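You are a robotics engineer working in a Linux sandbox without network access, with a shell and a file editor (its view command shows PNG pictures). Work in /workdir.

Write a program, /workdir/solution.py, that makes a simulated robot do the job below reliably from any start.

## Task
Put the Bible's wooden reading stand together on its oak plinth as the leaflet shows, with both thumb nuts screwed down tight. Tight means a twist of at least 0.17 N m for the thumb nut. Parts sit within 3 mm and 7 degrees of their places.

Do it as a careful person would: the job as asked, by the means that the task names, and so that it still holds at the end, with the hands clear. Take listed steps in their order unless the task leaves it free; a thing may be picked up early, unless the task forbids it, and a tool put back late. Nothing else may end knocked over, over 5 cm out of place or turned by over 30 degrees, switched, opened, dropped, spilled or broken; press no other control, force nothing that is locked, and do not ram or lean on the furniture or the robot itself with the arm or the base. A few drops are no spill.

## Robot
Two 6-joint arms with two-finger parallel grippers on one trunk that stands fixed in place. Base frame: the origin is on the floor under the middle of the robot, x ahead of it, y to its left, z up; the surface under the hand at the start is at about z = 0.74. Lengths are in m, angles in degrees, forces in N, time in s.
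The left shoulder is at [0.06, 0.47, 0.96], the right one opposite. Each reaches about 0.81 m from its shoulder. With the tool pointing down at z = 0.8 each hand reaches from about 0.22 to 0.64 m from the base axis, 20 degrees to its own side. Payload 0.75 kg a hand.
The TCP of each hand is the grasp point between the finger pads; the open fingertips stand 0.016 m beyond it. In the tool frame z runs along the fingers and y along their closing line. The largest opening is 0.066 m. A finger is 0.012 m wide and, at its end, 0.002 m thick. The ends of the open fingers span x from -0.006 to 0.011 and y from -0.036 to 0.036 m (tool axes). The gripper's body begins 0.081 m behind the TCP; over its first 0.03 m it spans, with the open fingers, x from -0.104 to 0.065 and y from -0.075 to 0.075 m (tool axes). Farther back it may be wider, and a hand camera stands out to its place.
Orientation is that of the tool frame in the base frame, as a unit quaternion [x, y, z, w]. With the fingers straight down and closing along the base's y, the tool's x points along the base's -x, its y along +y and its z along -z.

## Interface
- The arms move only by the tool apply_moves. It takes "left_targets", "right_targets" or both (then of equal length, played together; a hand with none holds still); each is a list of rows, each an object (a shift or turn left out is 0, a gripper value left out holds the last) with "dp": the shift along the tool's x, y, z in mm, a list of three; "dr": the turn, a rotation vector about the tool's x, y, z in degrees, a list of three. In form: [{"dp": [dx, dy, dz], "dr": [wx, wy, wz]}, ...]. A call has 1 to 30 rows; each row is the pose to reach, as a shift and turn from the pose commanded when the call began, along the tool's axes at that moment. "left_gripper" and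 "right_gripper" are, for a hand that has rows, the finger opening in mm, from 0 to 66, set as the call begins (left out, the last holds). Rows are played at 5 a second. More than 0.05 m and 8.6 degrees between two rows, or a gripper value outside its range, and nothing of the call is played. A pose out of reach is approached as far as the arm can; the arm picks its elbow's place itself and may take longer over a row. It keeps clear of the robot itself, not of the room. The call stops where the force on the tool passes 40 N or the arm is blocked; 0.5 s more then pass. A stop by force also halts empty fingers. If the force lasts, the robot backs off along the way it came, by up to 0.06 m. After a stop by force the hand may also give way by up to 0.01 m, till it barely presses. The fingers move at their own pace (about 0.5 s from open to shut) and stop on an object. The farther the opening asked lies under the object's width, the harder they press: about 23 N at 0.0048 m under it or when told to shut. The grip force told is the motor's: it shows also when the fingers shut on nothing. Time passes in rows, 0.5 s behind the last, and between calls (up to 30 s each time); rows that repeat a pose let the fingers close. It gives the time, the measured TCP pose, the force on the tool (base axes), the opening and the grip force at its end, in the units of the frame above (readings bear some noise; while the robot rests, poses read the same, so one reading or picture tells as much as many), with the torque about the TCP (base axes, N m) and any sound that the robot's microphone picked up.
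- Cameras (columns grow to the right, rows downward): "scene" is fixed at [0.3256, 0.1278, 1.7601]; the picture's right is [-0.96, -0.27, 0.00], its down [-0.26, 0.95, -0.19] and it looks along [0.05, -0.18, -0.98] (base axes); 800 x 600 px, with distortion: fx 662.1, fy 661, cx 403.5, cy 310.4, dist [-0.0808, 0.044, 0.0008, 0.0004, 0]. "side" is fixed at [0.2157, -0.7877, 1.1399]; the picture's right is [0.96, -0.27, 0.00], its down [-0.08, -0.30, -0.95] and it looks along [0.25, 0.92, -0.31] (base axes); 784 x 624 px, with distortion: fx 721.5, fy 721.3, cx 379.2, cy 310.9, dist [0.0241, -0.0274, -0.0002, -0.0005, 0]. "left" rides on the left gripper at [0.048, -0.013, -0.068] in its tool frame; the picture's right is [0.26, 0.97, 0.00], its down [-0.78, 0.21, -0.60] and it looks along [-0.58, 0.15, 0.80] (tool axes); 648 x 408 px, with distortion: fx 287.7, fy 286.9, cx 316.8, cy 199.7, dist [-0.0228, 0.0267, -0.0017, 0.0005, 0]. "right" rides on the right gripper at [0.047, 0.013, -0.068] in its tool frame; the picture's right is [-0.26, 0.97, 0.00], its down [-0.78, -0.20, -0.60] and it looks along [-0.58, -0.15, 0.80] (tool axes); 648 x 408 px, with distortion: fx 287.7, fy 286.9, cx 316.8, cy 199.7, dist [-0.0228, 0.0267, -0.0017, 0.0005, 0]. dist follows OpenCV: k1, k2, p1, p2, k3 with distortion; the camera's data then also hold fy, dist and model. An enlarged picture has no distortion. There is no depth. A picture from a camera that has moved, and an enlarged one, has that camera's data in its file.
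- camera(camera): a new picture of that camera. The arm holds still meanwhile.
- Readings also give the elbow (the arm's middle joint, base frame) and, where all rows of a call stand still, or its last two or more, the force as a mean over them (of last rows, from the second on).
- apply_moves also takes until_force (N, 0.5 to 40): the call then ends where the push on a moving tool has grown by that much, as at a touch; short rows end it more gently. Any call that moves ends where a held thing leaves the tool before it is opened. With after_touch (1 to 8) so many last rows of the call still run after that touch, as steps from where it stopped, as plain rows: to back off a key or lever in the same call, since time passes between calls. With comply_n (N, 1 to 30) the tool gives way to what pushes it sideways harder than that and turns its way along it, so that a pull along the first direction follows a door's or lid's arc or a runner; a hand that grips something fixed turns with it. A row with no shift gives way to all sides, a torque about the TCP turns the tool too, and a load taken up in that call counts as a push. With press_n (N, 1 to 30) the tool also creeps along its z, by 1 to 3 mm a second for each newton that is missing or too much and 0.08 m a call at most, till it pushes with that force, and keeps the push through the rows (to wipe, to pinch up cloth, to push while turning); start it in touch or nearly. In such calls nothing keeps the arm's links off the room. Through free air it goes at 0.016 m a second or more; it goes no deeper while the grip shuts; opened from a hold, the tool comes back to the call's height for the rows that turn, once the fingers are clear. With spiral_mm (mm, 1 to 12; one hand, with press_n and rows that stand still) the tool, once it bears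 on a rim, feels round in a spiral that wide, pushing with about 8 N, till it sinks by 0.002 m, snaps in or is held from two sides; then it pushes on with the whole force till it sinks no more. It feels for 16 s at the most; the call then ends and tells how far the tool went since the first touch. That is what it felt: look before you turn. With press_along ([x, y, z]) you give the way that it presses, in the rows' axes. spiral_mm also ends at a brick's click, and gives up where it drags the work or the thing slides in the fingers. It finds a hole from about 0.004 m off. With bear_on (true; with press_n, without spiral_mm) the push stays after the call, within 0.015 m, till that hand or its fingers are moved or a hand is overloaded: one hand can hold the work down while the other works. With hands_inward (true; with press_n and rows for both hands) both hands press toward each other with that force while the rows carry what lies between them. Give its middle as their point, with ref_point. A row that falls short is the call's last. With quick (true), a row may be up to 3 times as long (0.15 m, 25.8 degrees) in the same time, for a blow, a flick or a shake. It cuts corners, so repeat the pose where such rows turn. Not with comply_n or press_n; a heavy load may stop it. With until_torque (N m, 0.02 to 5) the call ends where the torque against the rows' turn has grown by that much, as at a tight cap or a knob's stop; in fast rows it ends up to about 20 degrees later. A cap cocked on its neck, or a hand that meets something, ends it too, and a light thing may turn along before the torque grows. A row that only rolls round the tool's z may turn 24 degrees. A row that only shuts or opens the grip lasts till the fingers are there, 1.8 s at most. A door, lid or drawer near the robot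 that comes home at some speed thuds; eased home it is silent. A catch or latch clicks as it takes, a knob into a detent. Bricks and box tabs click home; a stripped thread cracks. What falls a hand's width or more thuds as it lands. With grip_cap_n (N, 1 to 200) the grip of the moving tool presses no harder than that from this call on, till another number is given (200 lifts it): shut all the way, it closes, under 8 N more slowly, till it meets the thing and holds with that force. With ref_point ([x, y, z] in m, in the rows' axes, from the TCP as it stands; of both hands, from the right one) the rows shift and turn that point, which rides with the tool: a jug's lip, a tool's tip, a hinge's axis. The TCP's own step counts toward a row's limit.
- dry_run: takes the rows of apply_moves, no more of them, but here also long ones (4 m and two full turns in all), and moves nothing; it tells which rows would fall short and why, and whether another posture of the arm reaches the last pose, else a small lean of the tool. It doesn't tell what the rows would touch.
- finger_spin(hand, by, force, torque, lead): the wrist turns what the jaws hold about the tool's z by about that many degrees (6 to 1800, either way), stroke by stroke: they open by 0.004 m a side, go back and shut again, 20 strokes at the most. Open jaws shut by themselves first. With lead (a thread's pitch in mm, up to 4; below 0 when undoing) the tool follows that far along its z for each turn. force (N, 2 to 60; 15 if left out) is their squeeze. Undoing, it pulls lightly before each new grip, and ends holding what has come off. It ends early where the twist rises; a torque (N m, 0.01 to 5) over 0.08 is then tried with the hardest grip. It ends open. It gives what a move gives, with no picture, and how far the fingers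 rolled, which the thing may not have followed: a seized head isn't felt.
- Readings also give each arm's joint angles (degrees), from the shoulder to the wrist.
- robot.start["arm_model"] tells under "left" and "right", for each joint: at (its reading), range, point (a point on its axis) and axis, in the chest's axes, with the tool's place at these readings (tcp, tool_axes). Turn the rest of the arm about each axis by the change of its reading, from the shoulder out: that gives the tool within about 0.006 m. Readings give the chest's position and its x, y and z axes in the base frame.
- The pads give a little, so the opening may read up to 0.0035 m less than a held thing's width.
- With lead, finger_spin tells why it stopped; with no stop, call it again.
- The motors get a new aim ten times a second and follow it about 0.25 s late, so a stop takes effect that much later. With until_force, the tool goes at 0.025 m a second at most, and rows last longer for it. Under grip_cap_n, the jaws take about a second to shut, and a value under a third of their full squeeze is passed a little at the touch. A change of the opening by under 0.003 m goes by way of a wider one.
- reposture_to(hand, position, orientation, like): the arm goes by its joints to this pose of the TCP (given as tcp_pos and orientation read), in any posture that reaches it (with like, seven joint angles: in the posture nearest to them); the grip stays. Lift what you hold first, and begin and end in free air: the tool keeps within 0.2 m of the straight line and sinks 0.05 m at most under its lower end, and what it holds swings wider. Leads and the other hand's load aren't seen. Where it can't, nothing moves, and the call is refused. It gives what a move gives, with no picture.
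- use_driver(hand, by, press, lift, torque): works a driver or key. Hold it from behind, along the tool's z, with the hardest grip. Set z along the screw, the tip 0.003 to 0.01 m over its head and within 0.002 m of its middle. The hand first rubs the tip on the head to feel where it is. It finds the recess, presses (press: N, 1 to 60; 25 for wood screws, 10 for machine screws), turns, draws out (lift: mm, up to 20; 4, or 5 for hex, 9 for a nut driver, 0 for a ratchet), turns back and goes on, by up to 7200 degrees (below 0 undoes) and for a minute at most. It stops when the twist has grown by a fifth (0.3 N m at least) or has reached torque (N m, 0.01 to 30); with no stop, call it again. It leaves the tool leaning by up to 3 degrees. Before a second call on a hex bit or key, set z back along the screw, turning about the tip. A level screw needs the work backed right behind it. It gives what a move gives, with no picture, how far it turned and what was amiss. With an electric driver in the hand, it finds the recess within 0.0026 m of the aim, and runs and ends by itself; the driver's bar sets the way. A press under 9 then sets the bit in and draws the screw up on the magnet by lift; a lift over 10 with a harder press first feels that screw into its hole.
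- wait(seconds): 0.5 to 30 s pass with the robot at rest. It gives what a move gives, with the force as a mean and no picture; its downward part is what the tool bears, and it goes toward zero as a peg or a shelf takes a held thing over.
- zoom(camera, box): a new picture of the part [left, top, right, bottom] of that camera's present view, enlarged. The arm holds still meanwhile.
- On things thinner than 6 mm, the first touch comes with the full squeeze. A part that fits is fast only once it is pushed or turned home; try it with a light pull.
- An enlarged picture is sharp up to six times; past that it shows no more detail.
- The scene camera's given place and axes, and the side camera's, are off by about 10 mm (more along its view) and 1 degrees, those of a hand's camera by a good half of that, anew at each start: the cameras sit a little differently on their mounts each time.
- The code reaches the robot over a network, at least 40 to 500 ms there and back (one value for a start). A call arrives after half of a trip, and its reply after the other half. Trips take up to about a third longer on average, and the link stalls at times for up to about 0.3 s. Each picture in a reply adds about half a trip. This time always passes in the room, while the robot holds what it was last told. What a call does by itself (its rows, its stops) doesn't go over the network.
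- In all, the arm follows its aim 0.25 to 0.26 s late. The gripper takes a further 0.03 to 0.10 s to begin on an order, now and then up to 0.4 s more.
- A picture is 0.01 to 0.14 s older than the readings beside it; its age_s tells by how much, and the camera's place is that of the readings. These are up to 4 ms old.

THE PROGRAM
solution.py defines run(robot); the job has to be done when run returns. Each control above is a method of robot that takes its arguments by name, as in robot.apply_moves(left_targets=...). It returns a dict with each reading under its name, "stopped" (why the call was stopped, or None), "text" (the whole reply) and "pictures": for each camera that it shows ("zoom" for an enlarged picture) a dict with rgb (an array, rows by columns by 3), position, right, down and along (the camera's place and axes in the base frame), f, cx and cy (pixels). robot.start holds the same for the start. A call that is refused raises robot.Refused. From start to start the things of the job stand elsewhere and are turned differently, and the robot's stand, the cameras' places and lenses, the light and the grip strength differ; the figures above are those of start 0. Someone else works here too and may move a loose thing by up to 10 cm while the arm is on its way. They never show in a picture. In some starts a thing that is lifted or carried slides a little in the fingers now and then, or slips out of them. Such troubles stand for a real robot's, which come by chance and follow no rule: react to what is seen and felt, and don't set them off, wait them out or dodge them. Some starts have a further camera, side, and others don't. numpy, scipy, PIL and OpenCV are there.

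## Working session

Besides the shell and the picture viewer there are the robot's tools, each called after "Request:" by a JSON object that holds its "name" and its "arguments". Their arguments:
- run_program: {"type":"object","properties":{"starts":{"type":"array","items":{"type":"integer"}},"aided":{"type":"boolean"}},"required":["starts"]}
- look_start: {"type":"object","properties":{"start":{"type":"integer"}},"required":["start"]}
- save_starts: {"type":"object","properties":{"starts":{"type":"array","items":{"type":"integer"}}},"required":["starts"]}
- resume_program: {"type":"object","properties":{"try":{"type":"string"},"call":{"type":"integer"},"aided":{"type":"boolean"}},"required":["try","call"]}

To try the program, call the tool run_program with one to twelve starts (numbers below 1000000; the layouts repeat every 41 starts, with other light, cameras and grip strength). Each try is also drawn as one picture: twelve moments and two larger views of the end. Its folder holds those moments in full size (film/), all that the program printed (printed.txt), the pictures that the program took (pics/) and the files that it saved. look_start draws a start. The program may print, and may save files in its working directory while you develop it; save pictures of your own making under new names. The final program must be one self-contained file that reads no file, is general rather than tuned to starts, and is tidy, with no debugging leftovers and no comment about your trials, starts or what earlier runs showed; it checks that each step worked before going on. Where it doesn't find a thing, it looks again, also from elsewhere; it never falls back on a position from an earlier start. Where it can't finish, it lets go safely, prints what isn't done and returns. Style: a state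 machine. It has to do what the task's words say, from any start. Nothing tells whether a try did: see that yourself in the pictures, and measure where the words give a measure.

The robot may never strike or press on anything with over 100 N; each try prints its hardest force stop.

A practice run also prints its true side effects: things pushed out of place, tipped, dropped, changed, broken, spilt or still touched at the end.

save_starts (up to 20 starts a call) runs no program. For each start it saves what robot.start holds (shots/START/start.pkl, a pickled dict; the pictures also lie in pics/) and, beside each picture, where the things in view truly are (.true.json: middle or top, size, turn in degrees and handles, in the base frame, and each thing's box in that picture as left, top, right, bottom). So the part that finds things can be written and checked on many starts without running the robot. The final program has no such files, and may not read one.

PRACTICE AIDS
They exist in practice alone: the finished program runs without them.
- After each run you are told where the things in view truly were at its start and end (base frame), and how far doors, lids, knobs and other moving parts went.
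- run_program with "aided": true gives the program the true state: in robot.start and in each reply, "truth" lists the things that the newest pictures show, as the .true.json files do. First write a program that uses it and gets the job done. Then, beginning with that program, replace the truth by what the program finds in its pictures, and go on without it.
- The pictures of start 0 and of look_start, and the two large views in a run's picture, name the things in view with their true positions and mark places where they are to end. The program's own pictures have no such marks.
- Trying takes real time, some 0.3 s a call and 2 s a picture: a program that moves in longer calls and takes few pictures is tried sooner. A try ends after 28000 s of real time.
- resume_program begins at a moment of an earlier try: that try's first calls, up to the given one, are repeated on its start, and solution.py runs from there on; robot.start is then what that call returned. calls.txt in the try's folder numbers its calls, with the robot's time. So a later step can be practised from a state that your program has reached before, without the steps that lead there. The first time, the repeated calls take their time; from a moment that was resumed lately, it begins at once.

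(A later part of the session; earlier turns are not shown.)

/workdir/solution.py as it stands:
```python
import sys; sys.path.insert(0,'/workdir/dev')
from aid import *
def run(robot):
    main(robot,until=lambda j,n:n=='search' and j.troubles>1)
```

```bash
cd /workdir; ls; wc -l src/*.py; ls runs | tail -12; cat dev/go.sh; cat dev/aid.py
```

```text
dev
dump.py
pics
runs
shots
solution.py
src
start0
   106 src/a_geom.py
   116 src/b_shape.py
   249 src/c_parts.py
   302 src/d_fit.py
   205 src/e_arm.py
   208 src/f_world.py
   221 src/g_find.py
   240 src/h_plan.py
   243 src/i_moves.py
   244 src/j_job.py
  2134 total
018_start37
019_start37
020_start0
021_start0
022_start0
023_start0
024_start0
025_start0
026_start0
027_start0
028_start0
028_start37
#!/bin/bash
# usage: go.sh "main args"
cat > /workdir/solution.py <<F
import sys; sys.path.insert(0,'/workdir/dev')
from aid import *
def run(robot):
    main(robot,$1)
F
from lib import *
import time,gzip,io,traceback
KINDS=[plinth_kind,ledge_kind,nut_kind,side_kind,rail_kind,peg_kind,block_kind,cradle_kind]
SHAPES=[k.shape for k in KINDS]+[PALM,LINK]
TN={plinth_kind:'oak plinth'}
AB={plinth_kind:'PL',ledge_kind:'le',nut_kind:'nu',side_kind:'si',rail_kind:'ra',peg_kind:'pe',block_kind:'BL',cradle_kind:'CR'}
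SHOTS=[]; LOG=[None]; PICS=[True]
def log(*a):
    if LOG[0] is None: LOG[0]=open('log.txt','a')
    print(*a,file=LOG[0],flush=True)
class Counted:
    def __init__(s,robot,n=0): s.r=robot; s.n=n; s.start=robot.start; s.Refused=robot.Refused; s.truth=robot.start.get('truth'); s.t=robot.start.get('time_s',0)
    def __getattr__(s,k):
        f=getattr(s.r,k)
        def g(**a):
            s.n+=1
            try: r=f(**a)
            except s.Refused as e: log('   #%d REFUSED'%s.n,k,e); raise
            if r.get('truth'): s.truth=r['truth']
            if k in('camera','zoom'): SHOTS.append(r['pictures'])
            s.t=r.get('time_s',s.t)
            if k not in('camera','zoom'):
                h=[x for x in('left','right') if x+'_targets' in a or a.get('hand')==x]
                extra=[l for l in r['text'].split('\n') if not l.startswith(('left_','right_','chest','time_s','truth')) and l.strip() and 'allow a turn' not in l and 'stops so far' not in l]
                o=' '.join('%s %s F%s o%.1f'%(x[0],(np.array(r[x+'_tcp_pos'])/MM).round(1),np.round(r[x+'_wrist_force']).astype(int),r[x+'_opening']/MM)+(' tz%.2f'%r[x+'_wrist_torque'][2]) for x in h)
                log('   #%d %.0fs'%(s.n,s.t),'n%d'%len(a.get(h[0]+'_targets',[])) if h else '',o,*['%s=%s'%(q,np.round(v,2)) for q,v in a.items() if not q.endswith('targets') and q!='hand'],' | '.join(extra).replace('; the commanded pose is now the measured one','')[:260])
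            return r
        return g
def mid(kind):
    p=np.vstack([s[-1] for s in kind.shape.solids]); return (p.min(0)+p.max(0))/2
def true_of(w,t):
    c=carry(t.pose,mid(t.kind)); T=[x for x in (w.robot.truth or []) if x['name']==TN.get(t.kind,t.kind.name)]
    if T:
        x=min(T,key=lambda x:length(c-x['centre'])); return x,(c-x['centre'])/MM
    return None,None
def tell(w,t):
    o='%s%d:%.2f/%.1f'%(AB[t.kind],t.seen,t.support,t.colour); x,d=true_of(w,t)
    if x: o+='(%.0f %.0f %.0f)'%tuple(d)
    return o
_look=World.look
def look(w,arm,target=None,*a,**k):
    SHOTS.clear(); before=dumps(w,(w,arm,target,a,k),True) if PICS[0] else None
    t0=time.time(); r=_look(w,arm,target,*a,**k); n=w.robot.n
    if PICS[0]: pickle.dump((before,[{c:dict(p,rgb=cv2.imencode('.png',p['rgb'],[16,1])[1]) for c,p in x.items()} for x in SHOTS],w.robot.truth),open('K%04d.pk'%n,'wb'))
    if PICS[0]:
        for i,s in enumerate(w.sights): cv2.imwrite('L%04d%s.jpg'%(n,'' if i==0 else 'z'),overlay(*s,S=1.5 if i==0 else 1.2),[1,80])
    log('  L%d'%n,arm.name[0] if arm else 'S','ok' if r else 'NO','%.1fs'%(time.time()-t0),' '.join(tell(w,t) for t in w.things if t.seen>5 or t is target),*['HOLD '+desc(inverse(t.local)) for t in w.things if t.carrier is arm and arm])
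    return r
World.look=look
_match=World.match
def match(w,arm,views,*a):
    global fit
    _fit=fit.__globals__['fit']
    def spy(sights,*b): w.sights=sights; return _fit(sights,*b)
    fit.__globals__['fit']=spy
    try: return _match(w,arm,views,*a)
    finally: _fit.__globals__['fit']=_fit
World.match=match
def dumps(w,what,slim=False):
    class P(pickle.Pickler):
        def persistent_id(s,o):
            if o is w.robot: return 'robot'
            if isinstance(o,Shape): return 's%d'%SHAPES.index(o) if o in SHAPES else None
            if isinstance(o,Kind): return 'k%d'%KINDS.index(o)
            if isinstance(o,np.ndarray) and o.ndim>=2 and o.shape[:2] in((600,800),(408,648)): return 'none'
            if isinstance(o,dict) and 'pictures' in o and o['pictures']: return 'empty'
            if slim and isinstance(o,Clutter): return 'none'
    sights=w.__dict__.pop('sights',None); f=io.BytesIO(); P(f).dump(what); w.sights=sights
    return gzip.compress(f.getvalue(),1)
def loads(robot,data):
    class U(pickle.Unpickler):
        def persistent_load(s,k): return robot if k=='robot' else None if k in('none','empty') else (SHAPES if k[0]=='s' else KINDS)[int(k[1:])]
    return U(io.BytesIO(gzip.decompress(data))).load()
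def save(job,name,state): open(name+'.ck','wb').write(dumps(job.world,(job,job.world.robot.n,state)))
def relook(run,n,go=True):
    before,shots,tr=pickle.load(open(glob.glob('/workdir/runs/%s_*/K%04d.pk'%(run,n))[0],'rb'))
    class R:
        Refused=KeyError; truth=tr
        def camera(s,**k): return {'pictures':{c:dict(p,rgb=cv2.imdecode(p['rgb'],1)) for c,p in shots.pop(0).items()}}
        zoom=camera
    r=R(); r.n=n; w,arm,target,a,k=loads(r,before); PICS[0]=False; LOG[0]=sys.stdout
    if go: w.look(arm,target,*a,**k)
    return w,arm,target
def restore(robot,f):
    robot=Counted(robot)
    job,robot.n,state=loads(robot,open(glob.glob('/workdir/runs/%s_*/c%04d*.ck'%(f[0],f[1]))[0],'rb').read())
    fresh=Job(robot)
    for a,b in((job,fresh),(job.world,fresh.world),(job.hands,fresh.hands),*zip(job.world.arms,fresh.world.arms)):
        for k,v in b.__dict__.items(): a.__dict__.setdefault(k,v)
    for arm in job.world.arms:
        if arm.reply is None: arm.reply=robot.start
        if arm.name+'_tcp_pos' in robot.start and length(arm.read[:3,3]-robot.start[arm.name+'_tcp_pos'])>.006: print('ARM DIFFERS'); arm.take(robot.start); arm.forget_command()
    return job,state
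def hd(h):
    return '%s[%s t%d c%.1f]'%(h.arm.name[0],' '.join('%d'%x for x in carry(h.grasp.pose,(.0035,0,.008))/MM),np.degrees(np.arccos(-h.grasp.pose[2,2])),h.cost)
class Halt(BaseException): pass
def instrument(job,until,most):
    count=[0]; T0=time.time()
    def wrap_state(name):
        f=getattr(Job,name)
        def g(self):
            w=self.world; n=w.robot.n
            if name not in('route','choose','check','report') and not glob.glob('c%04d*'%n): save(self,'c%04d_%s'%(n,name),name)
            o='== #%d %.0fs/%.0fs %s %s'%(n,w.robot.t,time.time()-T0,name,AB[self.part.kind] if self.part else '')
            if name=='approach': o+=' '+hd(self.plan.hold)
            if name=='hand_over': o+=' '+hd(self.plan.taker)+' at '+desc(self.plan.pose)
            log(o); count[0]+=1
            if until(self,name) or count[0]>most: print('HALT',o); raise Halt
            try: return f(self)
            except (Trouble,w.robot.Refused) as e: log('!! #%d TROUBLE'%w.robot.n,e); print('#%d %s:'%(w.robot.n,name),end=' '); raise
        g.__name__=name; setattr(Job,name,g)
    for name in STATES:
        if hasattr(Job,name): wrap_state(name)
STATES='approach wake survey make_way slide choose route pick hand_over lay_down insert screw check inspect recover give_up report reseat search'.split()
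def main(robot,resume=None,skip=(),until=lambda job,name:False,most=400,state=None,pics=True):
    PICS[0]=pics
    if resume: job,st=restore(robot,resume)
    else: job,st=Job(Counted(robot)),'wake'
    for k in skip: job.seated[k]=Thing(STEPS[k][0],np.eye(4))
    instrument(job,until,most)
    try: job.run(getattr(job,state or st))
    except Halt: pass
    return job
def err(arm,T): d=difference(arm.pose,T); return '%s %s F%s o%.1f'%((d[:3]/MM).round(1),(d[3:]/DEG).round(1),arm.reply[arm.name+'_wrist_force'],arm.opening/MM)
```

```bash
cd /workdir; cat src/a_geom.py src/b_shape.py src/c_parts.py
```

```text
import copy
import functools
import itertools
from collections import namedtuple

import cv2
import numpy as np
from scipy.spatial import ConvexHull
from scipy.spatial.transform import Rotation

MM = 0.001
DEG = np.pi / 180
EX, EY, EZ = np.eye(3)
TABLE = 0.74


# ---------------------------------------------------------------- geometry

def frame(rotation=None, place=(0, 0, 0)):
    pose = np.eye(4)
    if rotation is not None:
        pose[:3, :3] = rotation
    pose[:3, 3] = place
    return pose


def shift(x=0.0, y=0.0, z=0.0):
    return frame(None, (x, y, z))


def turn(vector):
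    return Rotation.from_rotvec(vector).as_matrix()


def turn_vector(rotation):
    return Rotation.from_matrix(rotation).as_rotvec()


def spin(axis, angle, about=(0, 0, 0)):
    """The motion that turns by an angle round an axis through a point."""
    rotation = turn(np.asarray(axis, float) * angle)
    return frame(rotation, about - rotation @ about)


def inverse(pose):
    return frame(pose[:3, :3].T, -pose[:3, :3].T @ pose[:3, 3])


def rigid(pose):
    """A pose freed of rounding errors."""
    return frame(turn(turn_vector(pose[:3, :3])), pose[:3, 3])


def carry(pose, points):
    return np.asarray(points, float) @ pose[:3, :3].T + pose[:3, 3]


def unit(vectors):
    vectors = np.asarray(vectors, float)
    return vectors / (np.linalg.norm(vectors, axis=-1, keepdims=True) + 1e-12)


def length(vector):
    return float(np.linalg.norm(vector))


def wrap(angle, period=2 * np.pi):
    return (angle + period / 2) % period - period / 2


def heading(vector):
    return float(np.arctan2(vector[1], vector[0]))


def flat_pose(x, y, z, yaw):
    return frame(turn(EZ * yaw), (x, y, z))


def between(a, b, share):
    rotation = a[:3, :3] @ turn(share * turn_vector(a[:3, :3].T @ b[:3, :3]))
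    return frame(rotation, a[:3, 3] + share * (b[:3, 3] - a[:3, 3]))


def apart(a, b):
    """Distance and angle between two poses."""
    return length(a[:3, 3] - b[:3, 3]), length(turn_vector(a[:3, :3].T @ b[:3, :3]))


def difference(a, b):
    """The shift and the turn, along the base's axes, that lead from pose b to pose a."""
    return np.r_[a[:3, 3] - b[:3, 3], turn_vector(a[:3, :3] @ b[:3, :3].T)]


def raised(pose, height):
    return shift(z=height) @ pose


def backed(pose, distance):
    """A tool pose drawn back along the fingers."""
    return pose @ shift(z=-distance)


def across(axis):
    """Two unit vectors at right angles to an axis and to each other."""
    first = unit(np.cross(axis, EX if abs(axis[0]) < 0.8 else EY))
    return first, np.cross(axis, first)


# ------------------------------------------------------------------ shapes

MAT, OAK, WALNUT, BRASS, WHITE, BLACK = range(6)
# Each material as (log red/green, log green/blue, log brightness).
COLOURS = np.array([(-0.14, 0.03, 0.0), (0.28, 0.45, 0.0), (0.33, 0.2, -0.55),
                    (0.2, 0.95, 0.0), (0.0, 0.0, 0.35), (-0.02, -0.03, -0.95)])


class Shape:
    """A thing as convex solids, which hide what is behind, and as edges. Built in mm."""

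    def __init__(self, material):
        self.material = material
        self.solids, self.cones = [], []
        self.points, self.tangents, self.pits = (np.zeros((0, 3)) for _ in range(3))

    def solid(self, corners, material=None):
        corners = np.asarray(corners, float) * MM
        planes = np.unique(ConvexHull(corners).equations.round(7), axis=0)
        middle = corners.mean(0)
        radius = np.linalg.norm(corners - middle, axis=1).max()
        self.solids.append((planes, middle, radius, material or self.material, corners))

    def edge(self, points, tangents, pits):
        self.points = np.vstack([self.points, points * MM])
        self.tangents = np.vstack([self.tangents, np.broadcast_to(tangents, points.shape)])
        self.pits = np.vstack([self.pits, np.broadcast_to(pits, points.shape)])

    def line(self, a, b, pit=(0, 0, 0), spacing=2.5):
        """A straight edge; pit points to its darker side where it is the rim of a hollow."""
        a, b = np.array(a, float), np.array(b, float)
        count = max(1, round(length(b - a) / spacing))
        self.edge(a + np.outer((np.arange(count) + 0.5) / count, b - a), unit(b - a), pit)

    def ring(self, centre, axis, radius, pit=False):
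        u, v = across(axis)
        angles = np.linspace(0, 2 * np.pi, max(16, round(radius * 3)), endpoint=False)
        out = np.outer(np.cos(angles), u) + np.outer(np.sin(angles), v)
        self.edge(centre + radius * out, np.cross(axis, out), -out * pit)

    def box(self, low, high):
        (x0, y0, z0), (x1, y1, z1) = low, high
        outline = [(x0, y0), (x1, y0), (x1, y1), (x0, y1)]
        self.solid([(x, y, z) for x, y in outline for z in (z0, z1)])
        for a, b in zip(outline, outline[1:] + outline[:1]):
            self.line((*a, z0), (*b, z0))
            self.line((*a, z1), (*b, z1))
            self.line((*a, z0), (*a, z1))

    def plate(self, outline, half):
        """The edges of a (y, z) outline drawn out along x."""
        for a, b in zip(outline, outline[1:] + outline[:1]):
            self.line((-half, *a), (-half, *b))
            self.line((half, *a), (half, *b))
            self.line((-half, *a), (half, *a))

    def slot(self, x, y, z, half_x, half_y):
        outline = [(-half_x, -half_y), (half_x, -half_y), (half_x, half_y), (-half_x, half_y)]
        for a, b in zip(outline, outline[1:] + outline[:1]):
            inward = -unit((a[0] + b[0], a[1] + b[1], 0))
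            self.line((x + a[0], y + a[1], z), (x + b[0], y + b[1], z), inward)

    def turned(self, foot, axis, profile, material=None, rings=()):
        """A round body from (place along the axis, radius) pairs."""
        u, v = across(axis)
        angles = np.arange(16) * np.pi / 8
        out = np.outer(np.cos(angles), u) + np.outer(np.sin(angles), v)
        for (s0, r0), (s1, r1) in zip(profile, profile[1:]):
            a, b = foot + axis * s0, foot + axis * s1
            if s1 > s0:
                self.solid(np.vstack([a + r0 * out, b + r1 * out]), material)
                self.cones.append((a * MM, b * MM, r0 * MM, r1 * MM))
        for s, radius in profile:
            if s in rings:
                self.ring(foot + axis * s, axis, radius)

    @functools.cache
    def skin(self, spacing=2 * MM):
        """Points all over the faces of the solids."""
        points = []
        for *_, corners in self.solids:
            for face in corners[ConvexHull(corners).simplices]:
                sides = np.linalg.norm(np.roll(face, 1, axis=0) - np.roll(face, 2, axis=0), axis=1)
                apex, a, b = np.roll(face, -sides.argmin(), axis=0)
                base = np.linspace(a, b, 2 + int(sides.min() / spacing))
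                points.append(np.linspace(base, apex, 2 + int(sides.max() / spacing)).reshape(-1, 3))
        points = np.vstack(points)
        kept = np.unique(np.round(points / (0.7 * spacing)), axis=0, return_index=True)[1]
        return np.vstack([points[kept]] + [solid[-1] for solid in self.solids if len(solid[-1]) <= 12])

    def distance(self, points):
        """About how far the nearest of these points lies outside the solids."""
        return min((points @ planes[:, :3].T + planes[:, 3]).max(1).min() for planes, *_ in self.solids)

    def edges(self, eye):
        """Points, tangents and pit sides of all edges, with the outlines seen from eye."""
        points, tangents = [self.points], [self.tangents]
        for a, b, r0, r1 in self.cones:
            height, axis = length(b - a), unit(b - a)
            level = (eye - a) @ axis
            out = eye - a - level * axis
            cosine = (r0 + (r1 - r0) * level / height) / (length(out) + 1e-9)
            if abs(cosine) > 0.95:
                continue
            count = max(1, round(height / min(3 * MM, max(1.2 * MM, height / 20))))
            shares = (np.arange(count) + 0.5) / count
            for sign in (1, -1):
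                way = cosine * unit(out) + sign * np.sqrt(1 - cosine ** 2) * np.cross(axis, unit(out))
                start, end = a + r0 * way, b + r1 * way
                points.append(start + np.outer(shares, end - start))
                tangents.append(np.tile(unit(end - start), (count, 1)))
        points = np.vstack(points)
        pits = np.vstack([self.pits, np.zeros((len(points) - len(self.pits), 3))])
        return points, np.vstack(tangents), pits


STUDS = [(-102, -58), (102, -58)]
SLOTS = [(-85, 20), (85, 20)]
NOTCHES = [(-29, 42.3), (5, 76.3), (39, 110.3)]
PEG_HOLES = [-42, 42]
ORIGIN = np.zeros(3)


def plinth_shape():
    shape = Shape(OAK)
    shape.box((-120, -80, 0), (120, 80, 18))
    for x, y in SLOTS:
        shape.slot(x, y, 18, 7.0, 40.8)
    for x, y in STUDS:
        shape.turned(np.array([x, y, 0]), EZ, [(18, 2.8), (42, 2.8), (44, 1.8)], BRASS, rings=(44,))
    return shape


def ledge_shape():
    shape = Shape(WALNUT)
    shape.box((-120, -19, 0), (120, 19, 14))
    for x, _ in STUDS:
        shape.ring(np.array([x, 0, 14]), EZ, 4.5, pit=True)
    for x in PEG_HOLES:
        shape.ring(np.array([x, 0, 14]), EZ, 5.0, pit=True)
    return shape


def nut_shape():
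    shape = Shape(BRASS)
    shape.turned(ORIGIN, EZ, [(0, 7.5), (4, 7.5), (4, 12.2), (15, 12.2)], rings=(0, 4, 15))
    for z in (0, 15):
        shape.ring(z * EZ, EZ, 3.0, pit=True)
    return shape


def side_shape():
    shape = Shape(OAK)

    def piece(outline):
        shape.solid([(x, y, z) for x in (-6, 6) for y, z in outline])

    tooth = [(-55, 12), (-55, 33.5)]
    outline = [(40, 12), (40, 0), (-40, 0), (-40, 12)] + tooth
    piece([(y, z) for y in (-40, 40) for z in (0, 13)])
    for y, z in NOTCHES:
        front, back = [(y - 8, z + 9), (y - 5.7, z + 7)], [(y + 5.7, z + 19.5), (y + 8, z + 25)]
        piece(tooth + front + [(y - 5.7, 12)])
        piece([(y - 7, 12), (y - 7, z), (55, z), (55, 12)])
        outline += front + [(y - 5.7, z), (y + 5.7, z)] + back
        tooth = [(y + 5.7, 12)] + back
    horn = [(52, 140), (55, 140), (55, 12)]
    piece(tooth + horn)
    shape.plate(outline + horn, 6)
    return shape


def rail_shape():
    shape = Shape(WALNUT)
    end = [(77, 8), (79, 5), (91.5, 5), (93.5, 8), (104, 8), (106, 6.5)]
    shape.turned(ORIGIN, EX, [(-s, r) for s, r in end[::-1]] + end, rings=(-106, -93.5, -77, 77, 93.5, 106))
    return shape


def peg_shape():
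    shape = Shape(BRASS)
    profile = [(0, 3), (2, 3.9), (12, 3.9), (12, 6.4), (29, 6.4), (34, 4), (45, 4), (49.5, 6.4), (53, 6.4), (58, 3.3)]
    shape.turned(ORIGIN, EZ, profile, rings=(0, 12, 58))
    return shape


def block_shape():
    shape = Shape(WHITE)
    shape.box((-95, -55, 0), (95, 55, 18))
    return shape


def cradle_shape():
    shape = Shape(WHITE)
    shape.box((-60, -72, 0), (60, 72, 4))
    for low, high in ((-60, -48), (48, 60)):
        shape.solid([(x, y, z) for x in (low, high) for y in (-72, 72) for z in (0, 12)])
        for start, end in ((-72, -57), (-39, -9), (9, 39), (57, 72)):
            shape.box((low, start, 4), (high, end, 21))
    return shape


def finger_shape(opening):
    """Both fingers in the tool frame, at an opening in m."""
    return fingers_apart(round(opening / MM * 2) / 2)


@functools.cache
def fingers_apart(millimetres):
    shape = Shape(BLACK)
    for sign in (1, -1):
        def at(x, y, z):
            return x, sign * (y + millimetres / 2), z
        tip = [at(x, y, 16) for x in (8.5, -1.3) for y in (0, 1.6)]
        root = [at(x, y, -24) for x in (16.5, -15.5) for y in (3.8, 19.1)]
        shape.solid(tip + root)
        shape.solid(root + [at(x, y, z) for x, z in ((20, -35), (-23, -47)) for y in (4, 23)])
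        shape.solid([at(x, y, z) for x, z in ((20, -35), (27, -44), (31, -56), (28, -80), (-35, -80), (-23, -47))
                     for y in (5, 25)])
        for a, b in ((tip[0], tip[2]), (tip[0], tip[1]), (tip[1], root[1]), (tip[2], root[2])):
            shape.line(a, b, spacing=1.5 if b in tip else 3)
    return shape


def palm_shape():
    """The gripper's body, camera, housing and wrist in the tool frame."""
    shape = Shape(BLACK)
    for xs, ys, zs in (((-30, 30), (-75, 75), (-110, -72)), ((30, 66), (-26, 26), (-104, -74)),
                       ((-116, -30), (-26, 26), (-142, -81)), ((-30, 30), (-30, 30), (-230, -110))):
        shape.solid([(x, y, z) for x in xs for y in ys for z in zs])
    return shape


def link_shape():
    shape = Shape(BLACK)
    shape.turned(ORIGIN, EZ, [(-45, 45), (345, 45)])
    return shape


def nominal_mount(side):
    """The hand camera's pose in the tool frame; side is 1 for the left hand, -1 for the right."""
    axes = np.array([(0.2559 * side, 0.9667, 0), (-0.7757, 0.2053 * side, -0.5967), (-0.5769, 0.1529 * side, 0.8025)])
    return rigid(frame(axes.T, (0.0475, -0.0127 * side, -0.0675)))


PLINTH, LEDGE, NUT, SIDE, RAIL, PEG = (
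    plinth_shape(), ledge_shape(), nut_shape(), side_shape(), rail_shape(), peg_shape())
BLOCK, CRADLE, PALM, LINK = block_shape(), cradle_shape(), palm_shape(), link_shape()


# ------------------------------------------------------------------ grasps

class Grasp:
    """A pose of the tool in a part's frame, given by where the fingertips' middle goes (mm)."""

    def __init__(self, tips, approach, closing, width, cost, room=9, off_axis=3.5):
        rotation = np.array([np.cross(closing, approach), closing, approach]).T
        self.pose = frame(rotation, (np.asarray(tips, float) - rotation @ (off_axis, 0, 16)) * MM)
        self.width, self.cost = width * MM, cost
        self.opening = min(width + 2 * room, 66) * MM

    def moved_to(self, pose):
        grasp = copy.copy(self)
        grasp.pose, grasp.cost = pose, 0.0
        return grasp


def leaning(degrees, way):
    """The direction that leans from straight down towards a level one."""
    return np.sin(degrees * DEG) * way - np.cos(degrees * DEG) * EZ


def plinth_grasps():
    return [Grasp((end * 105.7, y, 10), leaning(tilt, EY), sign * EX, 28.7, abs(tilt) / 20 + abs(y) / 40, room=3.5)
            for end in (1, -1) for y in (-2, 20, 42) for tilt in range(-48, 49, 12) for sign in (1, -1)]


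def ledge_grasps():
    return [Grasp((x, 0, 2.8 + abs(tilt) / 12), leaning(tilt, EX), EY, 38, abs(tilt) / 15 + abs(x) / 15, off_axis=0)
            for x in (0, -20, 20) for tilt in range(-45, 46, 15)]


def nut_grasps():
    upright = [Grasp((0, 0, 4.5), -EZ, EY, 24, 0, off_axis=0)]
    slanted = [Grasp(9.5 * EZ + 4 * leaning(tilt, EX), leaning(tilt, EX), EY, 24, 1 + min(abs(tilt), 180 - abs(tilt)) / 20)
               for tilt in (-135, -155, 180, 155, 135, -90, 90, -45, -25, 25, 45)]
    return upright + slanted


def side_grasps():
    spots = [(-38, 30), (-15, 32), (-13, 52), (15, 35), (15, 55), (22, 74), (22, 90), (42, 50), (42, 75), (44, 98)]
    grasps = []
    for sign in (1, -1):
        for y, z in spots:
            for tilt in range(-180, 180, 12):
                way = leaning(tilt, EY)
                cost = np.hypot(y - 10, (z - 60) / 2) / 25 + min(abs(tilt), 60) / 60
                grasps.append(Grasp((0, y, z) + 8 * way, way, sign * EX, 12, cost, room=10))
        for face in (1, -1):
            for tilt in range(-40, 41, 20):
                way = face * np.cos(tilt * DEG) * EX + np.sin(tilt * DEG) * EZ
                tips = (face * (3.5 - abs(tilt) / 14), 32.85, 88 + tilt / 10)
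                grasps.append(Grasp(tips, way, sign * EY, 44.3, 4 + abs(tilt) / 20, room=3))
    return [grasp for grasp in grasps if PALM.distance(carry(inverse(grasp.pose), SIDE.skin(6 * MM))) > 7 * MM]


def rail_grasps():
    return [Grasp((x, 0, abs(tilt) / 12 - depth), leaning(tilt, EX), EY, 16, cost + abs(tilt) / 20 + abs(x) / 20, room=8)
            for x in (0, -30, 30, -65, 65) for tilt in range(-45, 46, 15) for depth, cost in ((9, 0), (5.5, 0.5))]


def peg_grasps():
    body = [Grasp(height * EZ + depth * leaning(tilt, EX), leaning(tilt, EX), EY, 12.8,
                  cost + abs(abs(tilt) - 30) / 40, room=8)
            for tilt in (0, 20, 35, 48, 58, 75, 90, 110, 130, -20, -35, -48, -58, -75, -90, -110, -130)
            for height, depth, cost in ((22.5, 6, 0), (21, 3.5, 1))]
    head = [Grasp(51.5 * EZ + 5 * leaning(tilt, EX), leaning(tilt, EX), EY, 12.8, 3 + abs(tilt) / 60, room=8)
            for tilt in (0, 20, 35, 48, 60, 90, -20, -35, -48, -60, -90)]
    return body + head


def turns(axis, count):
    return [spin(axis, 2 * np.pi * k / count) for k in range(count)]


def lying(axis, degrees, height):
    return shift(z=height * MM) @ spin(axis, degrees * DEG)


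class Kind:
    """A kind of thing: its grasps, the turns that leave it alike, and the ways it can rest."""

    def __init__(self, name, shape, grasps=(), alike=(np.eye(4),), rests=(np.eye(4),), entry=0,
                 seen_from_above=False, seats=()):
        self.name, self.shape, self.grasps, self.alike, self.rests = name, shape, grasps, alike, rests
        self.seats = seats  # the kinds that it holds ready, and where
        self.entry = entry * MM  # how far above its place it first meets its counterpart
        self.seen_from_above = seen_from_above  # whether it shows past the hand that holds it


plinth_kind = Kind("plinth", PLINTH, plinth_grasps())
ledge_kind = Kind("ledge bar", LEDGE, ledge_grasps(), turns(EZ, 2), entry=26, seen_from_above=True)
nut_kind = Kind("thumb nut", NUT, nut_grasps(), turns(EZ, 12), entry=4.5,
                rests=[np.eye(4), lying(EX, 180, 15)] + [lying(EX, way, 12) @ shift(z=-0.009) for way in (90, -90)])
side_kind = Kind("notched side", SIDE, side_grasps(), entry=12, seen_from_above=True,
                 rests=[lying(EY, way, 6) @ shift(z=-0.06) for way in (90, -90)] + [np.eye(4)])
rail_kind = Kind("round rail", RAIL, rail_grasps(), [a @ b for a in turns(EX, 24) for b in turns(EZ, 2)],
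                 [lying(EX, 0, 8)], entry=20, seen_from_above=True)
peg_kind = Kind("page peg", PEG, peg_grasps(), turns(EZ, 24), [lying(EY, 90, 6.4) @ shift(z=-0.029)], entry=12)
block_kind = Kind("parts block", BLOCK, seats=[(side_kind, shift(x * MM, 0, 6 * MM)) for x in (65, 5)]
                  + [(peg_kind, shift(-60 * MM, y * MM, 6 * MM)) for y in (28, -28)])
cradle_kind = Kind("rail cradle", CRADLE, seats=[(rail_kind, shift(0, y * MM, 20 * MM)) for y in (-48, 0, 48)])

HOLDERS = (plinth_kind, block_kind, cradle_kind)
NEEDED = {plinth_kind: 1, ledge_kind: 1, nut_kind: 2, side_kind: 2, rail_kind: 3, peg_kind: 2}
# The leaflet's steps: what goes where on the plinth.
STEPS = ([(ledge_kind, shift(0, STUDS[0][1] * MM, 18 * MM))]
         + [(nut_kind, shift(x * MM, y * MM, 32 * MM)) for x, y in STUDS]
         + [(side_kind, shift(x * MM, y * MM, 6 * MM)) for x, y in SLOTS]
         + [(rail_kind, shift(0, (SLOTS[0][1] + y) * MM, (z + 11) * MM)) for y, z in NOTCHES]
         + [(peg_kind, shift(x * MM, STUDS[0][1] * MM, 20 * MM)) for x in PEG_HOLES])
NUT_TRAVEL = 7.5 * MM
plinth_kind.seats = STEPS + [(kind, raised(seat, NUT_TRAVEL)) for kind, seat in STEPS if kind is nut_kind]
```

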